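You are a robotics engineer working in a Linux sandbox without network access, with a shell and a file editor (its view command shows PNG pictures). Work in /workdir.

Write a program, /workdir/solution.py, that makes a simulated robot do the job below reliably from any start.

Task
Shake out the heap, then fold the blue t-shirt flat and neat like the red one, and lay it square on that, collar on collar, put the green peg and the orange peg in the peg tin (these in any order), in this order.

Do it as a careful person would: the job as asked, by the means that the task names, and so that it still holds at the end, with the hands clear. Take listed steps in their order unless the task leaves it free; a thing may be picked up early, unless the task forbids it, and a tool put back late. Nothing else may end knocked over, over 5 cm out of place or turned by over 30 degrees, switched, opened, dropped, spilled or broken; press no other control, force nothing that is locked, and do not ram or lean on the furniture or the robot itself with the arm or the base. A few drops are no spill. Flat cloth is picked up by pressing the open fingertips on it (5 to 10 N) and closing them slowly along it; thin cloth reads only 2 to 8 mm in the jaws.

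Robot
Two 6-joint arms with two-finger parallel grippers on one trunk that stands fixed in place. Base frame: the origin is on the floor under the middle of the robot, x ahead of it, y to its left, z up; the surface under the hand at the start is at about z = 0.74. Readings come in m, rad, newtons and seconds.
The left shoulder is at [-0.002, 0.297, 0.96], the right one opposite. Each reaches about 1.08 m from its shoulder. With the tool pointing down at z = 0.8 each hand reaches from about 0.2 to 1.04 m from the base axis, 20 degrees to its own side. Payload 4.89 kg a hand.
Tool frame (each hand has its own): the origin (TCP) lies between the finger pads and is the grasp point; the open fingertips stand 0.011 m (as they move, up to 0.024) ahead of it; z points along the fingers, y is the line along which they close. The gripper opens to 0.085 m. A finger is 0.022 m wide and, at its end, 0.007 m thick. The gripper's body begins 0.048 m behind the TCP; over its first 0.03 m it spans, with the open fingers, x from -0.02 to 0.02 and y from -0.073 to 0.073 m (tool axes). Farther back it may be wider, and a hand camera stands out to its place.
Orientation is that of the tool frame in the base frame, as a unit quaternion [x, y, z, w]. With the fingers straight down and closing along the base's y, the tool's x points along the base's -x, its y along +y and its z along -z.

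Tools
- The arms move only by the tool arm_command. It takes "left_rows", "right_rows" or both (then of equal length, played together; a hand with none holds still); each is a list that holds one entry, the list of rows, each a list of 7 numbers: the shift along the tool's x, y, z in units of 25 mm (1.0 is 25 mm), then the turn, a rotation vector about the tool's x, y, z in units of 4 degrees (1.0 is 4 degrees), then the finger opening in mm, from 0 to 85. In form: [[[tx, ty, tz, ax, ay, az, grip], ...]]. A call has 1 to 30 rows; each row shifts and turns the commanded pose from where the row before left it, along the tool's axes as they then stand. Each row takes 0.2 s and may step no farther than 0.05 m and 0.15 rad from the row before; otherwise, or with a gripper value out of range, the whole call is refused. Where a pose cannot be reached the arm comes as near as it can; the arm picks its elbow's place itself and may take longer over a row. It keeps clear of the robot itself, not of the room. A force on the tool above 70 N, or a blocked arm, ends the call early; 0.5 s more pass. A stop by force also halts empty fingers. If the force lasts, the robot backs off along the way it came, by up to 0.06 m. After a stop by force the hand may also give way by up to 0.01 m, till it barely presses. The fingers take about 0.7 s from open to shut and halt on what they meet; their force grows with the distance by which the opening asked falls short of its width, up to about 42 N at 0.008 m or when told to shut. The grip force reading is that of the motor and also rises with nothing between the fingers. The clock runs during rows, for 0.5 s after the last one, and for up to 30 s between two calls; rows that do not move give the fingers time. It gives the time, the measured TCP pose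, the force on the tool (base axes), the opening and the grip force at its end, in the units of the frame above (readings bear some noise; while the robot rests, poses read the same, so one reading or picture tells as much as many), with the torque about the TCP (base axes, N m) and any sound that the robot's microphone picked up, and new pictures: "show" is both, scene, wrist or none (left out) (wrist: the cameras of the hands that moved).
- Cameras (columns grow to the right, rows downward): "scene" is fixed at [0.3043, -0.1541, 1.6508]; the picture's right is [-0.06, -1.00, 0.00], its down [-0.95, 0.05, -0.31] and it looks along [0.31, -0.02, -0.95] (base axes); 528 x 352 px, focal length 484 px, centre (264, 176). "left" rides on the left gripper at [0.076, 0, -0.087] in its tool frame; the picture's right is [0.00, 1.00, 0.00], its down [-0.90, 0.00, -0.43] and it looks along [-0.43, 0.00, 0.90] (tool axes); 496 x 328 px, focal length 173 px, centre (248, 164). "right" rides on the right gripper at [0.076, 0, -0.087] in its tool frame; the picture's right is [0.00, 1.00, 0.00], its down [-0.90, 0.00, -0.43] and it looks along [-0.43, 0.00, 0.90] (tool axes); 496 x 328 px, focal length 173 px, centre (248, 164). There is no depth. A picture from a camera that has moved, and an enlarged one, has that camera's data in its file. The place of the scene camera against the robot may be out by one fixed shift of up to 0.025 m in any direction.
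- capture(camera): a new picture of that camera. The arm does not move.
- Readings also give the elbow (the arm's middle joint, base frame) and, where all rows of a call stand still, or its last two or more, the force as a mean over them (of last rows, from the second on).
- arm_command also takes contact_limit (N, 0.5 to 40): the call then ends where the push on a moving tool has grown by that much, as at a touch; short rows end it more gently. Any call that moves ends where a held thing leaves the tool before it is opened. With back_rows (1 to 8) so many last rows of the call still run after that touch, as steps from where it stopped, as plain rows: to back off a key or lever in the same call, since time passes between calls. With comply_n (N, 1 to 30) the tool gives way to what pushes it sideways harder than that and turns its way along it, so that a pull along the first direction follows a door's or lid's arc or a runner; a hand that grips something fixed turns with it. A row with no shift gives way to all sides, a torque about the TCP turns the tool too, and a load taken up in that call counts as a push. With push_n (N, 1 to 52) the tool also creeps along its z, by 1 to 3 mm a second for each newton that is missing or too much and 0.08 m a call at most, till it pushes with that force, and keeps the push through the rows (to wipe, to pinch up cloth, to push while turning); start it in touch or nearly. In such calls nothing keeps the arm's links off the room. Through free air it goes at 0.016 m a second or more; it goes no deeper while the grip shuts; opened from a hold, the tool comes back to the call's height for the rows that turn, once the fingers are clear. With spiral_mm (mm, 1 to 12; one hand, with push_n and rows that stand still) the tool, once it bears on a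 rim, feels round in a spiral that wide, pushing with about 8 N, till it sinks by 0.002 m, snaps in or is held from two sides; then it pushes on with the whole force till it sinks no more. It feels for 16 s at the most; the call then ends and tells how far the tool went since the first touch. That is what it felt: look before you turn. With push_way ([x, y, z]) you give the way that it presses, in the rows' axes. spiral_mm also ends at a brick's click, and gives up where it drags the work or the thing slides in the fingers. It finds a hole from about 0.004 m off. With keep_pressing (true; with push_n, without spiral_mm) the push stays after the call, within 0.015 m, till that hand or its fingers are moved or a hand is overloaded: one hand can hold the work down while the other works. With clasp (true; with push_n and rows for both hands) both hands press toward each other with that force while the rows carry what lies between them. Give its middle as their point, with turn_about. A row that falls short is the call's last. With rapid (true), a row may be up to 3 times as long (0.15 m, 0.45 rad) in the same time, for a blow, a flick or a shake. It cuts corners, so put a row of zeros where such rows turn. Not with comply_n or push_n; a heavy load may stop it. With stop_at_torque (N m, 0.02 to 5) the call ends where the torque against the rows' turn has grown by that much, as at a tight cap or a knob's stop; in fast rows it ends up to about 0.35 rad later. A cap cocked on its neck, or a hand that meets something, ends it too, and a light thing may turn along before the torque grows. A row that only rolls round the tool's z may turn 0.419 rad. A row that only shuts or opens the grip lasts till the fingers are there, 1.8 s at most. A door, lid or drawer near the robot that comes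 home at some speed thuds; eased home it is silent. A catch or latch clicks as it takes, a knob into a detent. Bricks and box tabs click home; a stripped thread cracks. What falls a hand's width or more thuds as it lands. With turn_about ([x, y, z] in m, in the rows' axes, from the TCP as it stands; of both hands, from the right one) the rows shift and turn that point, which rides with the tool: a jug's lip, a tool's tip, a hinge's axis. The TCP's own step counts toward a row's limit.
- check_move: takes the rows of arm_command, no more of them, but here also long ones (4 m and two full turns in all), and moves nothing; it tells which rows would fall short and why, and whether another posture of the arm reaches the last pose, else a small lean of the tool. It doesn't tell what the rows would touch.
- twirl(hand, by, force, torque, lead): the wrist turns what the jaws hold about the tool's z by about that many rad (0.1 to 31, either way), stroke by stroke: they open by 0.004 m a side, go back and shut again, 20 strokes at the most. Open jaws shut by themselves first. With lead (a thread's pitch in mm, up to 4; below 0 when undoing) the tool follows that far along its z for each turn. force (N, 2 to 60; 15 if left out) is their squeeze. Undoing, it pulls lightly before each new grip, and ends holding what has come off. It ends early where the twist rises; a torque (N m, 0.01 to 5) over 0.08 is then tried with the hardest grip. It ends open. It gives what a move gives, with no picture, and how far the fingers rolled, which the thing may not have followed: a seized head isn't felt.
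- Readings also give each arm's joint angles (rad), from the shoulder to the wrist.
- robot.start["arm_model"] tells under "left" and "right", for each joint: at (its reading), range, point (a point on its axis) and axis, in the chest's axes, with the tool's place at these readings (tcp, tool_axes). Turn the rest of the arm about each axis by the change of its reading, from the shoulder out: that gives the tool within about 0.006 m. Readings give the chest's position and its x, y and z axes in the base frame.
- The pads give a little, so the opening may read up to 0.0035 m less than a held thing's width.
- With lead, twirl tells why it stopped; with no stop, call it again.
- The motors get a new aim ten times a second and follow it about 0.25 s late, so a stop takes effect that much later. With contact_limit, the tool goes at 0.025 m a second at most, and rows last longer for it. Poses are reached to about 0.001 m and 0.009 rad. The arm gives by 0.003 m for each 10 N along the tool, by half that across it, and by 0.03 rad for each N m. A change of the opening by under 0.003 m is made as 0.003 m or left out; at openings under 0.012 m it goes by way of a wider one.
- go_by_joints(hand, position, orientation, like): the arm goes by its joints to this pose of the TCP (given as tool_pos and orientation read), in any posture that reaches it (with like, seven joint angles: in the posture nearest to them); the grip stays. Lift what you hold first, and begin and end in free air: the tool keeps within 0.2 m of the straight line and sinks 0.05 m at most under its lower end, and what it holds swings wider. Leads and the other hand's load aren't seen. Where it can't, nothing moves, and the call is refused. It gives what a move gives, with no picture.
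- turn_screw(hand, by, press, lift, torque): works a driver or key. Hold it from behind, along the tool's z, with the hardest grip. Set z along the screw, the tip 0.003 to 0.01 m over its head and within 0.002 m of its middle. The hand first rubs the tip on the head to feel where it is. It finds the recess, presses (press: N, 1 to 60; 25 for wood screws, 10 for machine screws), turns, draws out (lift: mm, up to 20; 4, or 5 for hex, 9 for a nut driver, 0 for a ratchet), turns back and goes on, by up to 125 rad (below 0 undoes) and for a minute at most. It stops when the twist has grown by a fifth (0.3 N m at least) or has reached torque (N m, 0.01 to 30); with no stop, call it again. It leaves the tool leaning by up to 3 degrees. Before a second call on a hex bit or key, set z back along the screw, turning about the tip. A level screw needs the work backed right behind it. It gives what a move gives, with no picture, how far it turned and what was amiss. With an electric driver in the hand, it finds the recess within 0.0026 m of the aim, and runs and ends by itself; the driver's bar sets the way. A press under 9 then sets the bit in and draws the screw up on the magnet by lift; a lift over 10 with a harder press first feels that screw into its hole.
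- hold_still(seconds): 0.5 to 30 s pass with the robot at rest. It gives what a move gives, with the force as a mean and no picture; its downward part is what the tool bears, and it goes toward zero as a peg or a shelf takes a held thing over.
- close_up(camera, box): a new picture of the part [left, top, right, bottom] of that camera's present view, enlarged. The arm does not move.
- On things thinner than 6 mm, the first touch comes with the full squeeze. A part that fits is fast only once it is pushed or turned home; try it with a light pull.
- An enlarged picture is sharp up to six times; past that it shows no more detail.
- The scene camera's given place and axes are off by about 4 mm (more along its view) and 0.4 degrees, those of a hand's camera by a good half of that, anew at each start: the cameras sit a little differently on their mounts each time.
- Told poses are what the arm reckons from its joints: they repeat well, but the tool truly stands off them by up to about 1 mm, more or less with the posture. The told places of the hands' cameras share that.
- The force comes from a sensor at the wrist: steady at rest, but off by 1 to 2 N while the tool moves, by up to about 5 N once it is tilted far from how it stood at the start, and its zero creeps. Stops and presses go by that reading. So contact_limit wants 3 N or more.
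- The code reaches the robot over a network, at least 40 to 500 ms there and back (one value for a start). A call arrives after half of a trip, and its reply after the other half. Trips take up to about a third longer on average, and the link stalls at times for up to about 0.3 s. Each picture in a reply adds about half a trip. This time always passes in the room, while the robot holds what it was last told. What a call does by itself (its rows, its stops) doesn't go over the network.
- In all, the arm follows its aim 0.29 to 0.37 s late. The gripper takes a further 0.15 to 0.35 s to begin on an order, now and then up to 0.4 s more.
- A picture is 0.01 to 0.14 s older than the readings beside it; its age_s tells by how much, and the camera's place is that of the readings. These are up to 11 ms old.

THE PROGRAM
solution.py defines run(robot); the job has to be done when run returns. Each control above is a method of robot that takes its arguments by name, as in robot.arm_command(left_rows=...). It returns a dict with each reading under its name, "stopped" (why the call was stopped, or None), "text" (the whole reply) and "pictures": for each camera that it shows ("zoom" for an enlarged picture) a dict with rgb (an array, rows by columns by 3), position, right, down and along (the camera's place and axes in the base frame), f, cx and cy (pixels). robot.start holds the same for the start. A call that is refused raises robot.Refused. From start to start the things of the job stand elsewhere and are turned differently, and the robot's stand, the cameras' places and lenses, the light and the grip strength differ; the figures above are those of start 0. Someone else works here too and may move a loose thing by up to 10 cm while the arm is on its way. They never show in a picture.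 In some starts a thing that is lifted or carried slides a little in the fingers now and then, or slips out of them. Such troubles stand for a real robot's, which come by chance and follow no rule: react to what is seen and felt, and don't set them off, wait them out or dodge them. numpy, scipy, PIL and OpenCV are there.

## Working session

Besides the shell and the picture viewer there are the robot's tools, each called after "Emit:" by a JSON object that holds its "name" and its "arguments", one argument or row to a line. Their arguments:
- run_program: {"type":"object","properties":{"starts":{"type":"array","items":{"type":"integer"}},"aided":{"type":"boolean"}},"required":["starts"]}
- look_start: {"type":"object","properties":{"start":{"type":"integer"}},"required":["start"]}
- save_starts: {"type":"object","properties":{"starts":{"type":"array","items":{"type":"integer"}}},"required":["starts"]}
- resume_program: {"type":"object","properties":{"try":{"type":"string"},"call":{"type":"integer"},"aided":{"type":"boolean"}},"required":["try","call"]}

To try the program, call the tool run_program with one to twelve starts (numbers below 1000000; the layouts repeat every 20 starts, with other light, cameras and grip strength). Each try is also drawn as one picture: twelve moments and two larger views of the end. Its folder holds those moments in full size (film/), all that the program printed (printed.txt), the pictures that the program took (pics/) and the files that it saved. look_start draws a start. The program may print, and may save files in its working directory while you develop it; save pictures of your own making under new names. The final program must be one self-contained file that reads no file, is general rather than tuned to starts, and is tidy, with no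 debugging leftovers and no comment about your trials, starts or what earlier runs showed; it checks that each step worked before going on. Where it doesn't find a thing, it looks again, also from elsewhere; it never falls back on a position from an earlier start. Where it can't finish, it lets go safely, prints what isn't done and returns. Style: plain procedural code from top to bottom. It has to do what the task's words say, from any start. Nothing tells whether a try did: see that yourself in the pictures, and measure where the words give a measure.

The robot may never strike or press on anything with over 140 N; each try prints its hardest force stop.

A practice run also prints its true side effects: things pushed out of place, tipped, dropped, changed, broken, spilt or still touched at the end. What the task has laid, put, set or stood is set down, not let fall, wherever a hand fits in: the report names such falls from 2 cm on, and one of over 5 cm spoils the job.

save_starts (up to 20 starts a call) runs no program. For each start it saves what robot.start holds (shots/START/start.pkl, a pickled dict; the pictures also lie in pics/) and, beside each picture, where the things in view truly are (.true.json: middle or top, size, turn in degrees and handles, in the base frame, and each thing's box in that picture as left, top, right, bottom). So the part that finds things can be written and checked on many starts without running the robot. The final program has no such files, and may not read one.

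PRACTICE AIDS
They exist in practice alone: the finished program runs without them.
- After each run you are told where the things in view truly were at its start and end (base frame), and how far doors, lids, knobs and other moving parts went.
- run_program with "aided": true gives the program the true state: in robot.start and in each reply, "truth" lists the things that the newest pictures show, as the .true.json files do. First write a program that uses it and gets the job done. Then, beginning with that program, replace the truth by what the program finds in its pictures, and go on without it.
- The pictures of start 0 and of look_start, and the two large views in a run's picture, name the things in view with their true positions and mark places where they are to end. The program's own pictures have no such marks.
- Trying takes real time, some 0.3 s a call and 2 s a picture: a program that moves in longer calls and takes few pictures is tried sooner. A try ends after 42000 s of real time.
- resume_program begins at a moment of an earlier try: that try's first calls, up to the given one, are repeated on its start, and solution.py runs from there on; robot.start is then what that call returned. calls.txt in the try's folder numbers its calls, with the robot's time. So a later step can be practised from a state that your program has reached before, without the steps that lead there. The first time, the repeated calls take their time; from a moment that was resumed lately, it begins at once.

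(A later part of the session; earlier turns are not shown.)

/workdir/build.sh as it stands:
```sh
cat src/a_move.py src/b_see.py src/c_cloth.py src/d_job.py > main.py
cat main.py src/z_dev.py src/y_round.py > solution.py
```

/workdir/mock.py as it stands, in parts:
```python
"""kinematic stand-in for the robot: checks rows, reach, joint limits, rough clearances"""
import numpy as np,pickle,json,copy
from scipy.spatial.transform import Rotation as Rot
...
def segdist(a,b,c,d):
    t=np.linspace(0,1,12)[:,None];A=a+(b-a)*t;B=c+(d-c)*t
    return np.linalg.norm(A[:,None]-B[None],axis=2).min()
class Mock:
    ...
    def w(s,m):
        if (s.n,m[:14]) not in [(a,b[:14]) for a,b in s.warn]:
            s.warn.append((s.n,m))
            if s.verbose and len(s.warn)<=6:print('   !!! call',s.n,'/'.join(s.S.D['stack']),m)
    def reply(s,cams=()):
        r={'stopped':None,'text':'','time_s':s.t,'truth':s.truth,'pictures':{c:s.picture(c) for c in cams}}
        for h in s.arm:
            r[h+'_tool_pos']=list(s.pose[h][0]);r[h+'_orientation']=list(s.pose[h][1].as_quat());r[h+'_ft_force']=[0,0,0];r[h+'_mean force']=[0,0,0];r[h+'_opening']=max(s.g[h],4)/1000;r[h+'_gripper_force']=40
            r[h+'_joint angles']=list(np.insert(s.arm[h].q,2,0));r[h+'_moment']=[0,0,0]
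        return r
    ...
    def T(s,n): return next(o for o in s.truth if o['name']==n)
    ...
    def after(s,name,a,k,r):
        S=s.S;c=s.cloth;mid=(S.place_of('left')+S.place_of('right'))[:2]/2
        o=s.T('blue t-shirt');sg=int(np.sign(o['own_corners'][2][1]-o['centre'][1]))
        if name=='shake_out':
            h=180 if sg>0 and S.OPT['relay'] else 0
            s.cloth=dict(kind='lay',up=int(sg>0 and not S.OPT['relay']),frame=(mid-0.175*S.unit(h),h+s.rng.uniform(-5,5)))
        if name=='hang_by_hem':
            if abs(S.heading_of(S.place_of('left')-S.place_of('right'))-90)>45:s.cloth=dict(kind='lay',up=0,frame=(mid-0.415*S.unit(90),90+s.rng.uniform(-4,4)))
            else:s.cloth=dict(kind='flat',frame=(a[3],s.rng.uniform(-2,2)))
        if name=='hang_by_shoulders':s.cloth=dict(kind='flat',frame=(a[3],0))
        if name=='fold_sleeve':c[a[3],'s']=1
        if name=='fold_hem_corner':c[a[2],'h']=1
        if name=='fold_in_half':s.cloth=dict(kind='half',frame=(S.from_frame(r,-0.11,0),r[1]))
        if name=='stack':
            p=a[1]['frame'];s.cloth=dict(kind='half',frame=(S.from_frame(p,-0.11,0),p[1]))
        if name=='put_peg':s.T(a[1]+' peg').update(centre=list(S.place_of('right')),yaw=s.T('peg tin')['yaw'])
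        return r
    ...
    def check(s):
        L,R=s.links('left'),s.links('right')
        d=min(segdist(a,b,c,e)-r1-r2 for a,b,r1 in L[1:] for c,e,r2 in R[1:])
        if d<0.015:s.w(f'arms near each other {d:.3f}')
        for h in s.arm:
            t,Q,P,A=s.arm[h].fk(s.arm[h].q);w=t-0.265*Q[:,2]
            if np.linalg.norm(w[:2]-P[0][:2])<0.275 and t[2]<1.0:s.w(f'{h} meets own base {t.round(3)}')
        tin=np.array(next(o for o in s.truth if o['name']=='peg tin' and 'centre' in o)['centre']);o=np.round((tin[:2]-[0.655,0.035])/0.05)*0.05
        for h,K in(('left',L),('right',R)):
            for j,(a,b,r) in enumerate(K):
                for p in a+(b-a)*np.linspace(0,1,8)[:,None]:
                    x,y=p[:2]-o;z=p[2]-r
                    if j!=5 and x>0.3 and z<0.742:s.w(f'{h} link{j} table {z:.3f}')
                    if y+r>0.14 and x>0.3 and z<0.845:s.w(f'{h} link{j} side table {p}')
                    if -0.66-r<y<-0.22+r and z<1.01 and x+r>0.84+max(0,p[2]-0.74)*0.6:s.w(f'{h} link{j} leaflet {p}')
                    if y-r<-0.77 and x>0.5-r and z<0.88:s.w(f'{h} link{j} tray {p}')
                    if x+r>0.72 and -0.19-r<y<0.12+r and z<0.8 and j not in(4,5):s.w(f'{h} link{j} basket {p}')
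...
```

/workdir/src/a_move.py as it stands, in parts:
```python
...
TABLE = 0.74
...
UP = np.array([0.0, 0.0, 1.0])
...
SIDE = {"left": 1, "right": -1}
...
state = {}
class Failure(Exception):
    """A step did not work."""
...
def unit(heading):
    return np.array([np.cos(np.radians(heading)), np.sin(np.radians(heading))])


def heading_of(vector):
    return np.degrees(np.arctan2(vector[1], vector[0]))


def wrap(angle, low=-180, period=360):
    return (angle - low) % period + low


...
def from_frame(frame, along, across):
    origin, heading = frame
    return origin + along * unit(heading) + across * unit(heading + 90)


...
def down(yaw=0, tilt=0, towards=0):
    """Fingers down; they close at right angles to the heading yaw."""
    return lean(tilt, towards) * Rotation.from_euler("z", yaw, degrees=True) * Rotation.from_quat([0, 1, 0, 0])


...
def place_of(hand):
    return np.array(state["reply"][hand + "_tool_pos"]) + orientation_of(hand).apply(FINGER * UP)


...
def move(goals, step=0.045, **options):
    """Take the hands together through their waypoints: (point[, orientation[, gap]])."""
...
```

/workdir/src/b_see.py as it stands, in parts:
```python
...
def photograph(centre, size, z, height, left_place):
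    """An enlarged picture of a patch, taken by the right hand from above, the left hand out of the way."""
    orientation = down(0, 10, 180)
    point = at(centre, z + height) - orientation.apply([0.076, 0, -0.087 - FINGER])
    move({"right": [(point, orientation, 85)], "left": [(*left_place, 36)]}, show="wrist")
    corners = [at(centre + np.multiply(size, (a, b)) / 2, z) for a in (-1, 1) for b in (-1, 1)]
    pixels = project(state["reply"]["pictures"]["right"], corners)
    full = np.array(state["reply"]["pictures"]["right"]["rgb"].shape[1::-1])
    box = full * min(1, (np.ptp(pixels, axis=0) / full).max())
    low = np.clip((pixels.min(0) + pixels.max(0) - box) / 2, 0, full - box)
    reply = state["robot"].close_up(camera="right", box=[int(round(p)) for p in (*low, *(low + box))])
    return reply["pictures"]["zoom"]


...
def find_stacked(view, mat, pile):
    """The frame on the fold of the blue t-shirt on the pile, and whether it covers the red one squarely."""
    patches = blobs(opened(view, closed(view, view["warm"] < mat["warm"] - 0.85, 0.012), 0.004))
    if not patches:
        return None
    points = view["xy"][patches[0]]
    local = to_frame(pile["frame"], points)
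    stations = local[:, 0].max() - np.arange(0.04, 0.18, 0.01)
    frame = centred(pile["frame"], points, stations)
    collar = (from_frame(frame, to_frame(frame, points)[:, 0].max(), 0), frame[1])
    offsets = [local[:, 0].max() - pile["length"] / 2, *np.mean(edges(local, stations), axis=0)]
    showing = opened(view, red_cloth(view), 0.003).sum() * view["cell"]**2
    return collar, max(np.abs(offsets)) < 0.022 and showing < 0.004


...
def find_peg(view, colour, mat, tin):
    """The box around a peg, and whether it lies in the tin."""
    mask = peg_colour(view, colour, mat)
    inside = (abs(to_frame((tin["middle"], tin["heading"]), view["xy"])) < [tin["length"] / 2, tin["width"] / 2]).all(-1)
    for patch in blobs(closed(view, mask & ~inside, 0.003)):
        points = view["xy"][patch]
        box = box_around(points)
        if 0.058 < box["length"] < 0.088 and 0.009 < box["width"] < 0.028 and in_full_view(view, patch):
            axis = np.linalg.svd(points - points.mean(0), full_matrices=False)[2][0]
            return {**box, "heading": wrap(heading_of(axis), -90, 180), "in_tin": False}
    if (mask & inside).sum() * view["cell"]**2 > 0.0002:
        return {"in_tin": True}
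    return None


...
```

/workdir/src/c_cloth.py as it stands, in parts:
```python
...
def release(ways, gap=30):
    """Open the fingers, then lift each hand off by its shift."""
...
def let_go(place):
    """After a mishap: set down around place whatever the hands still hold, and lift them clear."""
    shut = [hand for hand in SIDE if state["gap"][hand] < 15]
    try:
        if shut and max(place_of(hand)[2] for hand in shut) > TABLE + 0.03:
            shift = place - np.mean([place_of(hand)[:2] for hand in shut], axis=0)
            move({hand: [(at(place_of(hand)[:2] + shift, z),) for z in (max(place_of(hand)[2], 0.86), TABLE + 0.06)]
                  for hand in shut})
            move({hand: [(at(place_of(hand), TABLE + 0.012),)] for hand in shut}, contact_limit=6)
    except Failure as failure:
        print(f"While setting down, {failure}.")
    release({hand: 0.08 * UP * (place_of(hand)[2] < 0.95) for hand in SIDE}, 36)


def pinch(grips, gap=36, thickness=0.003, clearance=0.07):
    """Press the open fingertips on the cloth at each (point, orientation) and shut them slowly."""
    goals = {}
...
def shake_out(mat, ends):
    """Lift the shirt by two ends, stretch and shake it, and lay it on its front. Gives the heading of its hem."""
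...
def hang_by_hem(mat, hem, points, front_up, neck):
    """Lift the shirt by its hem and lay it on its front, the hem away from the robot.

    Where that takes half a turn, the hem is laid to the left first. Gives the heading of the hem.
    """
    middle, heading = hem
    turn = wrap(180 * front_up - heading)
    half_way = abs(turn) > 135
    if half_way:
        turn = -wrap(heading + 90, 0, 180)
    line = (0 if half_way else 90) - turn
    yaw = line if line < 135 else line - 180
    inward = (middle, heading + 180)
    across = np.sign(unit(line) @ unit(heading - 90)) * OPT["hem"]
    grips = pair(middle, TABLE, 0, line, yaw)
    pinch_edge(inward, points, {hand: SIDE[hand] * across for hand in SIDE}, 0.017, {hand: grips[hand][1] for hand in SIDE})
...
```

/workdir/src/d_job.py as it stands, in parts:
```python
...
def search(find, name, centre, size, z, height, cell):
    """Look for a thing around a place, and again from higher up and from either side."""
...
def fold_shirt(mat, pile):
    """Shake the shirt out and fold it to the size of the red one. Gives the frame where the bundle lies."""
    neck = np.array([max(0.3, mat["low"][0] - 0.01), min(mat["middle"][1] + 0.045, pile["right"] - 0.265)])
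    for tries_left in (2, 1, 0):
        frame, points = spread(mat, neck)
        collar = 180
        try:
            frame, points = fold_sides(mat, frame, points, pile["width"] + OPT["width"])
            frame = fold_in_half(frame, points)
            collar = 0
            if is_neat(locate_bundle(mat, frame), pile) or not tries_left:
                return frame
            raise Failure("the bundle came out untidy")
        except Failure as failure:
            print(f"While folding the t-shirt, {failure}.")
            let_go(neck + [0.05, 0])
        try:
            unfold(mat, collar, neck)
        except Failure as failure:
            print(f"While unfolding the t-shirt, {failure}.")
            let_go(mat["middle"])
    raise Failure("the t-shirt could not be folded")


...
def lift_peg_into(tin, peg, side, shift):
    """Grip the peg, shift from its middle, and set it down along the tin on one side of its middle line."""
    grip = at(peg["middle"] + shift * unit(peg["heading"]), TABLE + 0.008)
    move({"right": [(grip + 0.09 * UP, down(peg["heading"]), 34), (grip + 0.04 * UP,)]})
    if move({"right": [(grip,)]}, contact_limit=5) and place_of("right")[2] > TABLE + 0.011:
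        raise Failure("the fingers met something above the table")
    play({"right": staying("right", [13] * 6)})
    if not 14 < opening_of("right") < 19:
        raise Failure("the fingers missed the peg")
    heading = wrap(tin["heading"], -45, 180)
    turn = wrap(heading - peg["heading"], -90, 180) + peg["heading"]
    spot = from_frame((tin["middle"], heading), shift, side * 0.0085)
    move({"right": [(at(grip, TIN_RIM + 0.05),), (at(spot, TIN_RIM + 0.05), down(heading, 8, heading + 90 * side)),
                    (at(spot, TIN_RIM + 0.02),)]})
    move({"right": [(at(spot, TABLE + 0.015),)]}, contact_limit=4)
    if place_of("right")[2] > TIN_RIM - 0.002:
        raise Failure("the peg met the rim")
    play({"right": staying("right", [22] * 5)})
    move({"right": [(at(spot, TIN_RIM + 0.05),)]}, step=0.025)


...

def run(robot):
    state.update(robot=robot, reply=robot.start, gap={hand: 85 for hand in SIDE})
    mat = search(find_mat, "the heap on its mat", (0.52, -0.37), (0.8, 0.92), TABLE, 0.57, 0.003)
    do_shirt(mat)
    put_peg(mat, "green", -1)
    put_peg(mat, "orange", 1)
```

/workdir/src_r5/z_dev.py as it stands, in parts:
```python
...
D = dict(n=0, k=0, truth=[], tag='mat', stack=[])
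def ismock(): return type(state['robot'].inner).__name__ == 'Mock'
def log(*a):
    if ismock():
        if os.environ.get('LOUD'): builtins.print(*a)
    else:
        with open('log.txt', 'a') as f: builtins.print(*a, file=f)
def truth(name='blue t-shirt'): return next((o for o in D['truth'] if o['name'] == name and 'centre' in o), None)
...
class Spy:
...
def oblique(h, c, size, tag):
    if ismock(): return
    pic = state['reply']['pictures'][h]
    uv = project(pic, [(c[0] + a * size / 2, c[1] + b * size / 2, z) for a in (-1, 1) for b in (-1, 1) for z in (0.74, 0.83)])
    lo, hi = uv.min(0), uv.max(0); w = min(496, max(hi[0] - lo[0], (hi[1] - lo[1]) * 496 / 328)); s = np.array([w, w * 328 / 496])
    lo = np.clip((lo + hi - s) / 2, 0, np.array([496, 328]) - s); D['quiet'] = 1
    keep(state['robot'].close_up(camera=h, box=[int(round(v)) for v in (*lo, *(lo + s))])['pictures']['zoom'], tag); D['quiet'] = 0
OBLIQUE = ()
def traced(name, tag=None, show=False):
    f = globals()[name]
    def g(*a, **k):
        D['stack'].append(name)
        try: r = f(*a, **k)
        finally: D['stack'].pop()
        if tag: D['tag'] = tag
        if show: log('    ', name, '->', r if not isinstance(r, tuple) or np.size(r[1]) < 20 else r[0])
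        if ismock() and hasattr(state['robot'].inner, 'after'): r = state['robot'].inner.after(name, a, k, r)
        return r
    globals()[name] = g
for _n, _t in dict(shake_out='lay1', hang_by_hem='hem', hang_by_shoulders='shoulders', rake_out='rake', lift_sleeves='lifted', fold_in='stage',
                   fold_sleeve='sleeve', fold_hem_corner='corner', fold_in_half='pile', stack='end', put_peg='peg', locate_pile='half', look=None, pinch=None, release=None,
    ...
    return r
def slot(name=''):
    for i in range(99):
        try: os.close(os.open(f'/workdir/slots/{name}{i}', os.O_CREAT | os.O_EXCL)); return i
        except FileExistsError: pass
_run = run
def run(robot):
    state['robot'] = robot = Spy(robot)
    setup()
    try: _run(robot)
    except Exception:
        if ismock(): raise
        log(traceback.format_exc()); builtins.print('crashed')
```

```bash
cd /workdir && python3 - <<'E'
s=open('src/d_job.py').read()
s=s.replace('''    heading = wrap(tin["heading"], -45, 180)
    turn = wrap(heading - peg["heading"], -90, 180) + peg["heading"]
''','''    heading = wrap(tin["heading"], -80, 180)
''')
s=s[:s.index("def run(robot)")]+'''def run(robot):
    state.update(robot=robot, reply=robot.start, gap={hand: 85 for hand in SIDE})
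    try:
        mat = search(find_mat, "the heap on its mat", (0.52, -0.37), (0.8, 0.92), TABLE, 0.57, 0.003)
    except Failure as failure:
        print(f"Nothing is done: {failure}.")
        return
    for task, step, arguments in (("folding and stacking the blue t-shirt", do_shirt, ()),
                                  ("putting the green peg in the tin", put_peg, ("green", -1)),
                                  ("putting the orange peg in the tin", put_peg, ("orange", 1))):
        try:
            step(mat, *arguments)
            print(f"Done: {task}.")
        except Failure as failure:
            print(f"Not done: {task}, since {failure}.")
            let_go(mat["middle"])
'''
s=s.replace("let_go(neck + [0.05, 0])","let_go(neck + [0.1, 0])")
open('src/d_job.py','w').write(s)
s=open('src/b_see.py').read()
s=s.replace('"heading": wrap(heading_of(axis), -90, 180), "in_tin"','"heading": wrap(heading_of(axis), -80, 180), "in_tin"')
s=s.replace("The frame on the fold of the blue t-shirt on the pile,","The frame on the collar of the blue t-shirt on the pile,")
open('src/b_see.py','w').write(s)
s=open('src/c_cloth.py').read()
s=s.replace("half_way = abs(turn) > 135","half_way = abs(turn) > 110")
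s=s.replace('''    except Failure as failure:
        print(f"While setting down, {failure}.")
    release({hand: 0.08 * UP * (place_of(hand)[2] < 0.95) for hand in SIDE}, 36)
''','''    except Failure as failure:
        print(f"While setting down, {failure}.")
    try:
        release({hand: 0.08 * UP * (place_of(hand)[2] < 0.95) for hand in SIDE}, 36)
    except Failure as failure:
        print(f"While letting go, {failure}.")
''')
open('src/c_cloth.py','w').write(s)

s=open('src/z_dev.py').read()
i=s.index("for _n, _t in dict(");j=s.index("def slot")
s=s[:i]+'''for _n, _t in dict(shake_out='lay1', hang_by_hem='hem', hang_by_top='top', rake_out='rake', fold_sleeve='sleeve', fold_hem_corner='corner', fold_in_half='half',
                   carry='end', lift_peg_into='peg', let_go='letgo', unfold='unfolded', locate_pile=None, locate_bundle=None, look=None, pinch=None, release=None,
                   shake=None, turn_over=None, scoop=None).items():
    traced(_n, _t)
for _n in ('find_mat', 'find_pile', 'find_hem', 'find_back', 'lies_flat', 'measure_bundle', 'sleeve_tip', 'find_stacked', 'find_tin', 'find_peg', 'front_is_up', 'is_neat'):
    traced(_n, show=True)
_play = play
def play(paths, **k):
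    try: r = _play(paths, **k)
    except Failure:
        log('    TEXT', state['reply']['text'][:700].replace('\\n', ' | ')); raise
    for h, P in paths.items():
        e = np.linalg.norm(place_of(h) - P[-1][0])
        if e > 0.006 and 'push_n' not in k and 'contact_limit' not in k: log('    SHORT', h, round(e, 3))
    return r
def print(*a):
    log('PRINT', *a); builtins.print(*a)
'''+s[j:]
s=s.replace("    try: _run(robot)\n","    try: _run(robot)\n    except StopIteration: builtins.print('test over')\n")
s=s.replace("if show: log('    ', name, '->', r if not isinstance(r, tuple) or np.size(r[1]) < 20 else r[0])","if show: log('    ', name, '->', short(r))")
s=s.replace("def traced(","def short(r):\n    import re\n    return re.sub(r'(\\d\\.\\d{3})\\d+', r'\\1', re.sub(r'np\\.float\\d+|array|np\\.', '', str(r)))\ndef traced(")
open('src/z_dev.py','w').write(s)

s=open('mock.py').read()
i=s.index("        if name=='shake_out':");j=s.index("        return r\n    def links") if "        return r\n    def links" in s else None
s=s[:i]+'''        if name=='shake_out':s.cloth=dict(kind='lay',up=int(sg>0 and not S.OPT['relay']),frame=(mid-0.175*S.unit(r),r+s.rng.uniform(-5,5)))
        if name=='hang_by_hem':
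            if r==90:s.cloth=dict(kind='lay',up=0,frame=(mid-0.415*S.unit(90),90+s.rng.uniform(-4,4)))
            else:s.cloth=dict(kind='flat',frame=(a[4],s.rng.uniform(-2,2)))
        if name=='hang_by_top':s.cloth={'kind':'flat','frame':(a[4],s.rng.uniform(-2,2)),(1,'tip'):0.23,(-1,'tip'):0.23}
        if name=='fold_sleeve':c[a[2],'s']=1
        if name=='fold_hem_corner':c[a[2],'h']=1
        if name=='fold_in_half':s.cloth=dict(kind='half',frame=(S.from_frame(r,-0.11,0),r[1]))
        if name=='carry':s.cloth=dict(kind='half',frame=a[2])
        if name=='lift_peg_into':s.T('green peg' if a[2]<0 else 'orange peg').update(centre=list(S.place_of('right')),yaw=s.T('peg tin')['yaw'])
'''+s[j:]
s=s.replace("r[h+'_opening']=max(s.g[h],4)/1000","r[h+'_opening']=(15.3 if s.g[h]==13 else max(s.g[h],4))/1000")
s=s.replace("if d<0.015:s.w(f'arms near each other {d:.3f}')","d=min(d,min(segdist(a,b,c,e)-r1-r2 for K,J in((L,R),(R,L)) for a,b,r1 in K[1:] for c,e,r2 in J[:1]))\n        if d<float(os.environ.get('NEAR',0.027)):s.w(f'arms near each other {d:.3f}')").replace("import numpy as np,pickle","import os,numpy as np,pickle")
open('mock.py','w').write(s)
E
cat > src/y_round.py <<'E'


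OPT = dict(relay=1, hem=0.125, shoulder=0.16, hangs=2, brush=0.035, sl=0.005, width=0.004, over=0.02, rise=0.115, test='')
VAR = {-1: [dict(), dict(brush=0), dict(shoulder=0.17), dict(test='strip', brush=0, hangs=1), dict(test='bundle', hangs=1), dict(test='restack', hangs=1), dict(test='chaos')],
       1: [dict(), dict(brush=0, shoulder=0.17), dict(relay=0), dict(rise=0.135, shoulder=0.17), dict(relay=0, brush=0, hangs=1)]}
def setup():
    global front_shows, carry, fold_sides, is_neat, find_stacked, hang_by_top
    o = truth(); sg = int(np.sign(o['own_corners'][2][1] - o['centre'][1]))
    k = int(os.environ['VARIANT']) if ismock() else slot('p' if sg > 0 else 'm')
    OPT.update(VAR[sg][k % len(VAR[sg])]); log(sg, OPT)
    F = dict(globals()); test = OPT['test']
    def first(key):
        D[key] = D.get(key, 0) + 1
        return D[key] == 1
    def front_shows(mat, middle):
        return (sg > 0 if ismock() else F['front_shows'](mat, middle)) and OPT['relay']
    def side_view(c, size, tag):
        if ismock(): return
        move({'left': [(np.array([c[0] + 0.05, 0.45, 1.05]), down(0), 36)], 'right': [(np.array([c[0], c[1] - 0.28, 0.95]), down(-90, 40, 90), 85)]})
        move({'right': [(np.array([c[0], c[1] - 0.28, 0.83]), down(-90, 65, 90))]}, show='wrist'); oblique('right', c, size, tag); log('    ', truth())
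        move({'right': [(np.array([c[0], c[1] - 0.28, 0.97]), down(-60, 20, 90))]})
    def carry(*a):
        F['carry'](*a)
        if a[3] > 0.76: side_view(from_frame(a[2], 0.11, 0), 0.26, 'oend')
        D['tag'] = 'end'
    def fold_sides(*a):
        if test in ('strip', 'bundle', 'chaos') and (not first('sides') or test == 'chaos'): raise StopIteration
        r = F['fold_sides'](*a)
        if test == 'strip': raise Failure('TEST')
        return r
    def is_neat(*a): return F['is_neat'](*a) and test != 'bundle'
    def find_stacked(*a):
        r = F['find_stacked'](*a)
        return (r[0], False) if test == 'restack' and first('restack') else r
    def hang_by_top(frame, points, *a):
        if test == 'chaos' and first('chaos'):
            m = from_frame(frame, 0.2, 0)
            shake_out({**D['mat']}, [from_frame(frame, 0.405, 0.13), from_frame(frame, 0.12, -0.17)]); return
        F['hang_by_top'](frame, points, *a)
_fm = find_mat
def find_mat(v):
    D['mat'] = _fm(v); return D['mat']
E
sh build.sh; VARIANT=0 LOUD=1 python3 mock.py 1 2>&1 | cut -c1-150 | grep -vE 'release|find_hem|look' | tail -90
```

```text
   !!! call 152 unfold/hang_by_top arms near each other -0.013
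152 unfold/hang_by_top t=362.8 l:[ 0.68  -0.239  1.259] F[0 0 0] o=4.0 r:[ 0.68  -0.354  1.259] F[0 0 0] o=4.0  
153 hang_by_top/shake t=365.2 l:[ 0.68  -0.239  1.259] F[0 0 0] o=4.0 r:[ 0.68  -0.354  1.259] F[0 0 0] o=4.0  
154 unfold/hang_by_top t=369.4 l:[ 0.313 -0.239  0.752] F[0 0 0] o=4.0 r:[ 0.313 -0.354  0.752] F[0 0 0] o=4.0  
     find_back -> (([ 0.299, -0.294]), (-0.744))
     sleeve_tip -> [0.106 0.228]
     sleeve_tip -> [0.11  0.232]
158 hang_by_top/pinch t=379.5 l:[ 0.346 -0.135  0.748] F[0 0 0] o=36.0 r:[ 0.339 -0.454  0.746] F[0 0 0] o=36.0  
159 hang_by_top/pinch t=382.3 l:[ 0.346 -0.135  0.748] F[0 0 0] o=4.0 r:[ 0.339 -0.454  0.746] F[0 0 0] o=4.0  
160 hang_by_top t=385.9 l:[ 0.68  -0.135  1.236] F[0 0 0] o=4.0 r:[ 0.68  -0.458  1.236] F[0 0 0] o=4.0  
161 hang_by_top/shake t=388.3 l:[ 0.68  -0.135  1.236] F[0 0 0] o=4.0 r:[ 0.68  -0.458  1.236] F[0 0 0] o=4.0  
162 hang_by_top t=392.5 l:[ 0.336 -0.135  0.752] F[0 0 0] o=4.0 r:[ 0.336 -0.458  0.752] F[0 0 0] o=4.0  
     find_back -> (([ 0.299, -0.295]), (1.006))
     sleeve_tip -> [0.106 0.228]
     sleeve_tip -> [0.108 0.232]
     lies_flat -> True
     sleeve_tip -> [0.106 0.228]
166 fold_sleeve/pinch t=402.0 r:[ 0.401 -0.082  0.745] F[0 0 0] o=36.0  
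167 fold_sleeve/pinch t=404.8 r:[ 0.401 -0.082  0.745] F[0 0 0] o=4.0  
168 fold_sleeve/turn_over t=407.2 r:[ 0.4   -0.318  0.754] F[0 0 0] o=4.0  
169 fold_sleeve t=410.0 r:[ 0.401 -0.363  0.824] F[0 0 0] o=30.0  
172 fold_hem_corner/pinch t=415.9 r:[ 0.702 -0.15   0.745] F[0 0 0] o=36.0  
173 fold_hem_corner/pinch t=418.7 r:[ 0.702 -0.15   0.745] F[0 0 0] o=4.0  
174 fold_hem_corner/turn_over t=420.9 r:[ 0.703 -0.252  0.754] F[0 0 0] o=4.0  
     sleeve_tip -> [0.108 0.232]
178 fold_sleeve/pinch t=429.2 r:[ 0.41  -0.508  0.745] F[0 0 0] o=36.0  
179 fold_sleeve/pinch t=432.0 r:[ 0.41  -0.508  0.745] F[0 0 0] o=4.0  
180 fold_sleeve/turn_over t=434.6 r:[ 0.4   -0.259  0.76 ] F[0 0 0] o=4.0  
181 fold_sleeve t=437.4 r:[ 0.399 -0.214  0.83 ] F[0 0 0] o=30.0  
     sleeve_tip -> [0.03  0.097]
184 fold_sleeve/pinch t=443.3 r:[ 0.339 -0.376  0.745] F[0 0 0] o=36.0  
185 fold_sleeve/pinch t=446.1 r:[ 0.339 -0.376  0.745] F[0 0 0] o=4.0  
186 fold_sleeve/turn_over t=448.3 r:[ 0.335 -0.393  0.76 ] F[0 0 0] o=4.0  
187 fold_sleeve t=451.1 r:[ 0.334 -0.348  0.83 ] F[0 0 0] o=30.0  
     sleeve_tip -> [0.03  0.097]
190 fold_sleeve/pinch t=457.2 r:[ 0.339 -0.376  0.745] F[0 0 0] o=36.0  
191 fold_sleeve/pinch t=460.0 r:[ 0.339 -0.376  0.745] F[0 0 0] o=4.0  
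192 fold_sleeve/turn_over t=462.2 r:[ 0.335 -0.393  0.76 ] F[0 0 0] o=4.0  
193 fold_sleeve t=465.0 r:[ 0.334 -0.348  0.83 ] F[0 0 0] o=30.0  
     sleeve_tip -> [0.03  0.097]
196 fold_sleeve/pinch t=471.1 r:[ 0.339 -0.376  0.745] F[0 0 0] o=36.0  
197 fold_sleeve/pinch t=473.9 r:[ 0.339 -0.376  0.745] F[0 0 0] o=4.0  
198 fold_sleeve/turn_over t=476.1 r:[ 0.335 -0.393  0.76 ] F[0 0 0] o=4.0  
199 fold_sleeve t=478.9 r:[ 0.334 -0.348  0.83 ] F[0 0 0] o=30.0  
     sleeve_tip -> [0.03  0.097]
202 fold_sleeve/pinch t=485.0 r:[ 0.339 -0.376  0.745] F[0 0 0] o=36.0  
203 fold_sleeve/pinch t=487.8 r:[ 0.339 -0.376  0.745] F[0 0 0] o=4.0  
204 fold_sleeve/turn_over t=490.0 r:[ 0.335 -0.393  0.76 ] F[0 0 0] o=4.0  
205 fold_sleeve t=492.8 r:[ 0.334 -0.348  0.83 ] F[0 0 0] o=30.0  
     sleeve_tip -> [0.03  0.097]
208 fold_sleeve/pinch t=498.9 r:[ 0.339 -0.376  0.745] F[0 0 0] o=36.0  
209 fold_sleeve/pinch t=501.7 r:[ 0.339 -0.376  0.745] F[0 0 0] o=4.0  
210 fold_sleeve/turn_over t=503.9 r:[ 0.335 -0.393  0.76 ] F[0 0 0] o=4.0  
211 fold_sleeve t=506.7 r:[ 0.334 -0.348  0.83 ] F[0 0 0] o=30.0  
PRINT While folding the t-shirt, a side would not stay folded.
While folding the t-shirt, a side would not stay folded.
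217 hang_by_top/pinch t=517.7 l:[ 0.311 -0.272  0.749] F[0 0 0] o=36.0 r:[ 0.33  -0.382  0.747] F[0 0 0] o=36.0  
218 hang_by_top/pinch t=520.5 l:[ 0.311 -0.272  0.749] F[0 0 0] o=4.0 r:[ 0.33  -0.382  0.747] F[0 0 0] o=4.0  
219 unfold/hang_by_top t=524.3 l:[ 0.68  -0.239  1.26 ] F[0 0 0] o=4.0 r:[ 0.68  -0.354  1.26 ] F[0 0 0] o=4.0  
220 hang_by_top/shake t=526.7 l:[ 0.68  -0.239  1.26 ] F[0 0 0] o=4.0 r:[ 0.68  -0.354  1.26 ] F[0 0 0] o=4.0  
221 unfold/hang_by_top t=530.9 l:[ 0.312 -0.239  0.752] F[0 0 0] o=4.0 r:[ 0.312 -0.354  0.752] F[0 0 0] o=4.0  
PRINT Not done: folding and stacking the blue t-shirt, since the t-shirt could not be folded.
Not done: folding and stacking the blue t-shirt, since the t-shirt could not be folded.
     find_tin -> {'middle': ([0.554, 0.135]), 'length': (0.099), 'width': (0.060), 'heading': (-90.0)}
     find_peg -> {'middle': ([ 0.579, -0.01 ]), 'length': (0.073), 'width': (0.016), 'heading': (-17.033), 'in_tin': False}
228 lift_peg_into t=543.3 r:[ 0.579 -0.01   0.788] F[0 0 0] o=34.0  
229 lift_peg_into t=544.3 r:[ 0.579 -0.01   0.748] F[0 0 0] o=34.0  
230 lift_peg_into t=546.3 r:[ 0.579 -0.01   0.748] F[0 0 0] o=15.3  
231 lift_peg_into t=550.7 r:[0.563 0.135 0.795] F[0 0 0] o=15.3  
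232 lift_peg_into t=551.7 r:[0.563 0.135 0.755] F[0 0 0] o=15.3  
233 lift_peg_into t=553.5 r:[0.563 0.135 0.755] F[0 0 0] o=22.0  
234 lift_peg_into t=554.9 r:[0.563 0.135 0.825] F[0 0 0] o=22.0  
     find_tin -> {'middle': ([0.554, 0.135]), 'length': (0.099), 'width': (0.060), 'heading': (-90.0)}
     find_peg -> {'in_tin': True}
PRINT Done: putting the green peg in the tin.
Done: putting the green peg in the tin.
     find_tin -> {'middle': ([0.554, 0.135]), 'length': (0.099), 'width': (0.060), 'heading': (-90.0)}
     find_peg -> {'middle': ([0.564, 0.035]), 'length': (0.073), 'width': (0.016), 'heading': (3.172), 'in_tin': False}
243 lift_peg_into t=564.7 r:[0.564 0.035 0.788] F[0 0 0] o=34.0  
244 lift_peg_into t=565.7 r:[0.564 0.035 0.748] F[0 0 0] o=34.0  
245 lift_peg_into t=567.7 r:[0.564 0.035 0.748] F[0 0 0] o=15.3  
246 lift_peg_into t=571.5 r:[0.546 0.135 0.795] F[0 0 0] o=15.3  
247 lift_peg_into t=572.5 r:[0.546 0.135 0.755] F[0 0 0] o=15.3  
248 lift_peg_into t=574.3 r:[0.546 0.135 0.755] F[0 0 0] o=22.0  
249 lift_peg_into t=575.7 r:[0.546 0.135 0.825] F[0 0 0] o=22.0  
     find_tin -> {'middle': ([0.554, 0.135]), 'length': (0.099), 'width': (0.060), 'heading': (-90.0)}
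     find_peg -> {'in_tin': True}
PRINT Done: putting the orange peg in the tin.
Done: putting the orange peg in the tin.
time 581.0999999999993 calls 253
```

```bash
cd /workdir; ls; wc -l src/*.py; cat build.sh; cat mall.sh; nproc
```

```text
act1.py
build.sh
data
dv.py
e.py
fake.py
kin.py
lib0.py
lib1.py
m3.py
main.py
mall.sh
mk.py
mock.py
mont.py
pics
pv.py
runs
see1.py
sheet.py
shots
slots
solution.py
src
src_r5
start0
stash.sh
t.py
tv.py
util.py
v
watch.log
watch.sh
x1.py
x2.py
x3.py
  207 src/a_move.py
  310 src/b_see.py
  365 src/c_cloth.py
  131 src/d_job.py
   42 src/y_round.py
   95 src/z_dev.py
 1150 total
cat src/a_move.py src/b_see.py src/c_cloth.py src/d_job.py > main.py
cat main.py src/z_dev.py src/y_round.py > solution.py
# mall.sh "layouts" "variants"
for v in $2; do (for k in $1; do echo "-- v$v $(VARIANT=$v python3 mock.py $k 2>&1 | cut -c1-170 | tail -8)"; done) > /tmp/m$v.txt & [ $(jobs -r | wc -l) -ge 2 ] && wait -n; done; wait
for v in $2; do cat /tmp/m$v.txt; done
2
```

```bash
cd /workdir; cat src/a_move.py
```

```text
"""Shake out and fold the blue t-shirt, stack it on the red one, put both pegs in their tin.

Lengths are in metres, angles in degrees, finger gaps in millimetres. A hand's place is
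that of its shut fingertips. Headings are measured from the base's x towards its y.
"""
import cv2
import numpy as np
from scipy.spatial.transform import Rotation

TABLE = 0.74
PILE_TOP = TABLE + 0.042
TIN_RIM = TABLE + 0.035
TIN_SIZE = (0.1, 0.06)
FINGER = 0.024
UP = np.array([0.0, 0.0, 1.0])
ARM_BASE = {"left": np.array([0.06, 0.42]), "right": np.array([0.06, -0.42])}
SIDE = {"left": 1, "right": -1}

SHIRT_LENGTH = 0.43
SHIRT_HALF_WIDTH = 0.152

state = {}


class Failure(Exception):
    """A step did not work."""


# ---------------------------------------------------------------- geometry

def unit(heading):
    return np.array([np.cos(np.radians(heading)), np.sin(np.radians(heading))])


def heading_of(vector):
    return np.degrees(np.arctan2(vector[1], vector[0]))


def wrap(angle, low=-180, period=360):
    return (angle - low) % period + low


def at(point, z):
    return np.array([point[0], point[1], z])


def to_frame(frame, points):
    """Base coordinates as (along, across) in a frame, which is (origin, heading)."""
    origin, heading = frame
    return (np.asarray(points) - origin) @ np.array([unit(heading), unit(heading + 90)]).T


def from_frame(frame, along, across):
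    origin, heading = frame
    return origin + along * unit(heading) + across * unit(heading + 90)


def lean(tilt, towards):
    """The turn that swings downward fingers by tilt towards a heading."""
    return Rotation.from_rotvec(np.radians(tilt) * at(unit(towards - 90), 0))


def down(yaw=0, tilt=0, towards=0):
    """Fingers down; they close at right angles to the heading yaw."""
    return lean(tilt, towards) * Rotation.from_euler("z", yaw, degrees=True) * Rotation.from_quat([0, 1, 0, 0])


def lean_and_yaw(orientation):
    """An orientation as three numbers (rad) that can be blended."""
    z = orientation.apply(UP)
    axis = np.cross(-UP, z)
    axis *= np.arccos(np.clip(-z[2], -1, 1)) / max(np.linalg.norm(axis), 1e-9)
    upright = Rotation.from_rotvec(-axis) * orientation
    return np.array([axis[0], axis[1], np.radians(heading_of(upright.apply([-1, 0, 0])))])


def out_of_reach(hand, point, orientation):
    """By how much the wrist would be too far from, and too near to, the arm's base."""
    z = orientation.apply(UP)
    wrist = point - 0.266 * z
    far = np.linalg.norm(wrist[:2] - ARM_BASE[hand]) - 0.105 - np.sqrt(max(0.795**2 - (wrist[2] - 0.96)**2, 0))
    near = 0.285 - np.linalg.norm((point - 0.289 * z)[:2] - ARM_BASE[hand])
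    return far, near


def reachable(hand, point, orientation, level=False):
    """The orientation, leant as little as brings the point in reach; level keeps both fingertips level."""
    far, near = out_of_reach(hand, point, orientation)
    if max(far, near) <= 0:
        return orientation
    way = (point[:2] - ARM_BASE[hand]) * (1 if far > 0 else -1)
    if level:
        across = orientation.apply([1, 0, 0])[:2]
        way = across * np.sign(across @ way)
    for tilt in range(1, 56):
        leant = lean(tilt, heading_of(way)) * orientation
        if max(out_of_reach(hand, point, leant)) <= 0:
            break
    return leant


def finger_setback(gap):
    """How far the open fingertips stand behind the shut ones."""
    swing = gap / 114.3 - 0.094
    return 0.05715 * (0.9956 - np.sqrt(1 - swing**2))


# ---------------------------------------------------------------- moving

def orientation_of(hand):
    return Rotation.from_quat(state["reply"][hand + "_orientation"])


def place_of(hand):
    return np.array(state["reply"][hand + "_tool_pos"]) + orientation_of(hand).apply(FINGER * UP)


def opening_of(hand):
    return state["reply"][hand + "_opening"] * 1000


def rows_for(hand, poses):
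    orientation = orientation_of(hand)
    centre = place_of(hand) - orientation.apply(FINGER * UP)
    rows = []
    for point, turned, gap in poses:
        target = point - turned.apply(FINGER * UP)
        shift = orientation.inv().apply(target - centre) / 0.025
        turn = np.degrees((orientation.inv() * turned).as_rotvec()) / 4
        rows.append([float(number) for number in (*shift, *turn, gap)])
        centre, orientation = target, turned
    return rows


def play(paths, **options):
    """Run one row for each (point, orientation, gap) of each hand. True if a touch ended it."""
    count = len(next(iter(paths.values())))
    for part in np.array_split(np.arange(count), int(np.ceil(count / 30))):
        rows = {hand + "_rows": [rows_for(hand, [path[i] for i in part])] for hand, path in paths.items()}
        try:
            state["reply"] = state["robot"].arm_command(**rows, **options)
        except state["robot"].Refused as refusal:
            raise Failure(f"a move was refused: {refusal}")
        for hand, path in paths.items():
            state["gap"][hand] = path[part[-1]][2]
        if state["reply"]["stopped"]:
            if "contact_limit" in options:
                return True
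            raise Failure(f"a move was stopped: {state['reply']['stopped']}")
        short = max(np.linalg.norm(place_of(hand) - path[part[-1]][0]) for hand, path in paths.items())
        if short > 0.02 and "push_n" not in options:
            raise Failure("an arm fell short of its goal")
    return False


def blend(hand, start, end, count):
    """Count poses on the straight way from one pose to the next."""
    first, last = lean_and_yaw(start[1]), lean_and_yaw(end[1])
    poses = []
    for share in np.arange(1, count + 1) / count:
        point = start[0] + (end[0] - start[0]) * share
        angles = first + (last - first) * share
        orientation = Rotation.from_rotvec(at(angles, 0)) * down(np.degrees(angles[2]))
        poses.append((point, reachable(hand, point, orientation), end[2]))
    return poses


def move(goals, step=0.045, **options):
    """Take the hands together through their waypoints: (point[, orientation[, gap]])."""
    last = {hand: (place_of(hand), orientation_of(hand), state["gap"][hand]) for hand in goals}
    paths = {hand: [] for hand in goals}
    for waypoints in zip(*goals.values()):
        ends = {}
        for hand, waypoint in zip(goals, waypoints):
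            point, orientation, gap = (*waypoint, *last[hand][len(waypoint):])
            point = np.array(point, float)
            ends[hand] = (point, reachable(hand, point, orientation), gap)
        count = max(int(np.linalg.norm(ends[hand][0] - last[hand][0]) / step) + 1 for hand in goals)
        while True:
            leg = {hand: blend(hand, last[hand], ends[hand], count) for hand in goals}
            turn = max((a[1].inv() * b[1]).magnitude()
                       for hand in goals for a, b in zip([last[hand]] + leg[hand], leg[hand]))
            if turn < 0.13 or count > 60:
                break
            count += 1 + count // 6
        for hand in goals:
            paths[hand] += leg[hand]
        last = ends
    return play(paths, **options)


def staying(hand, gaps):
    """Poses that only work the fingers; the faint sway keeps each row to its 0.2 s."""
    point, orientation = place_of(hand), orientation_of(hand)
    return [(point + orientation.apply([0.0004 * (i % 2 == 0), 0, 0]), orientation, gap) for i, gap in enumerate(gaps)]


def pair(middle, z, span, line, yaw, splay=(15, 10)):
    """Waypoints for both hands, the left one span from the right along the heading line."""
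    return {hand: (at(middle + SIDE[hand] * span / 2 * unit(line), z), down(yaw, tilt, line + 90 + 90 * SIDE[hand]))
            for hand, tilt in zip(SIDE, splay)}


def move_pair(pairs, **options):
    return move({hand: [waypoint[hand] for waypoint in pairs] for hand in SIDE}, **options)
```

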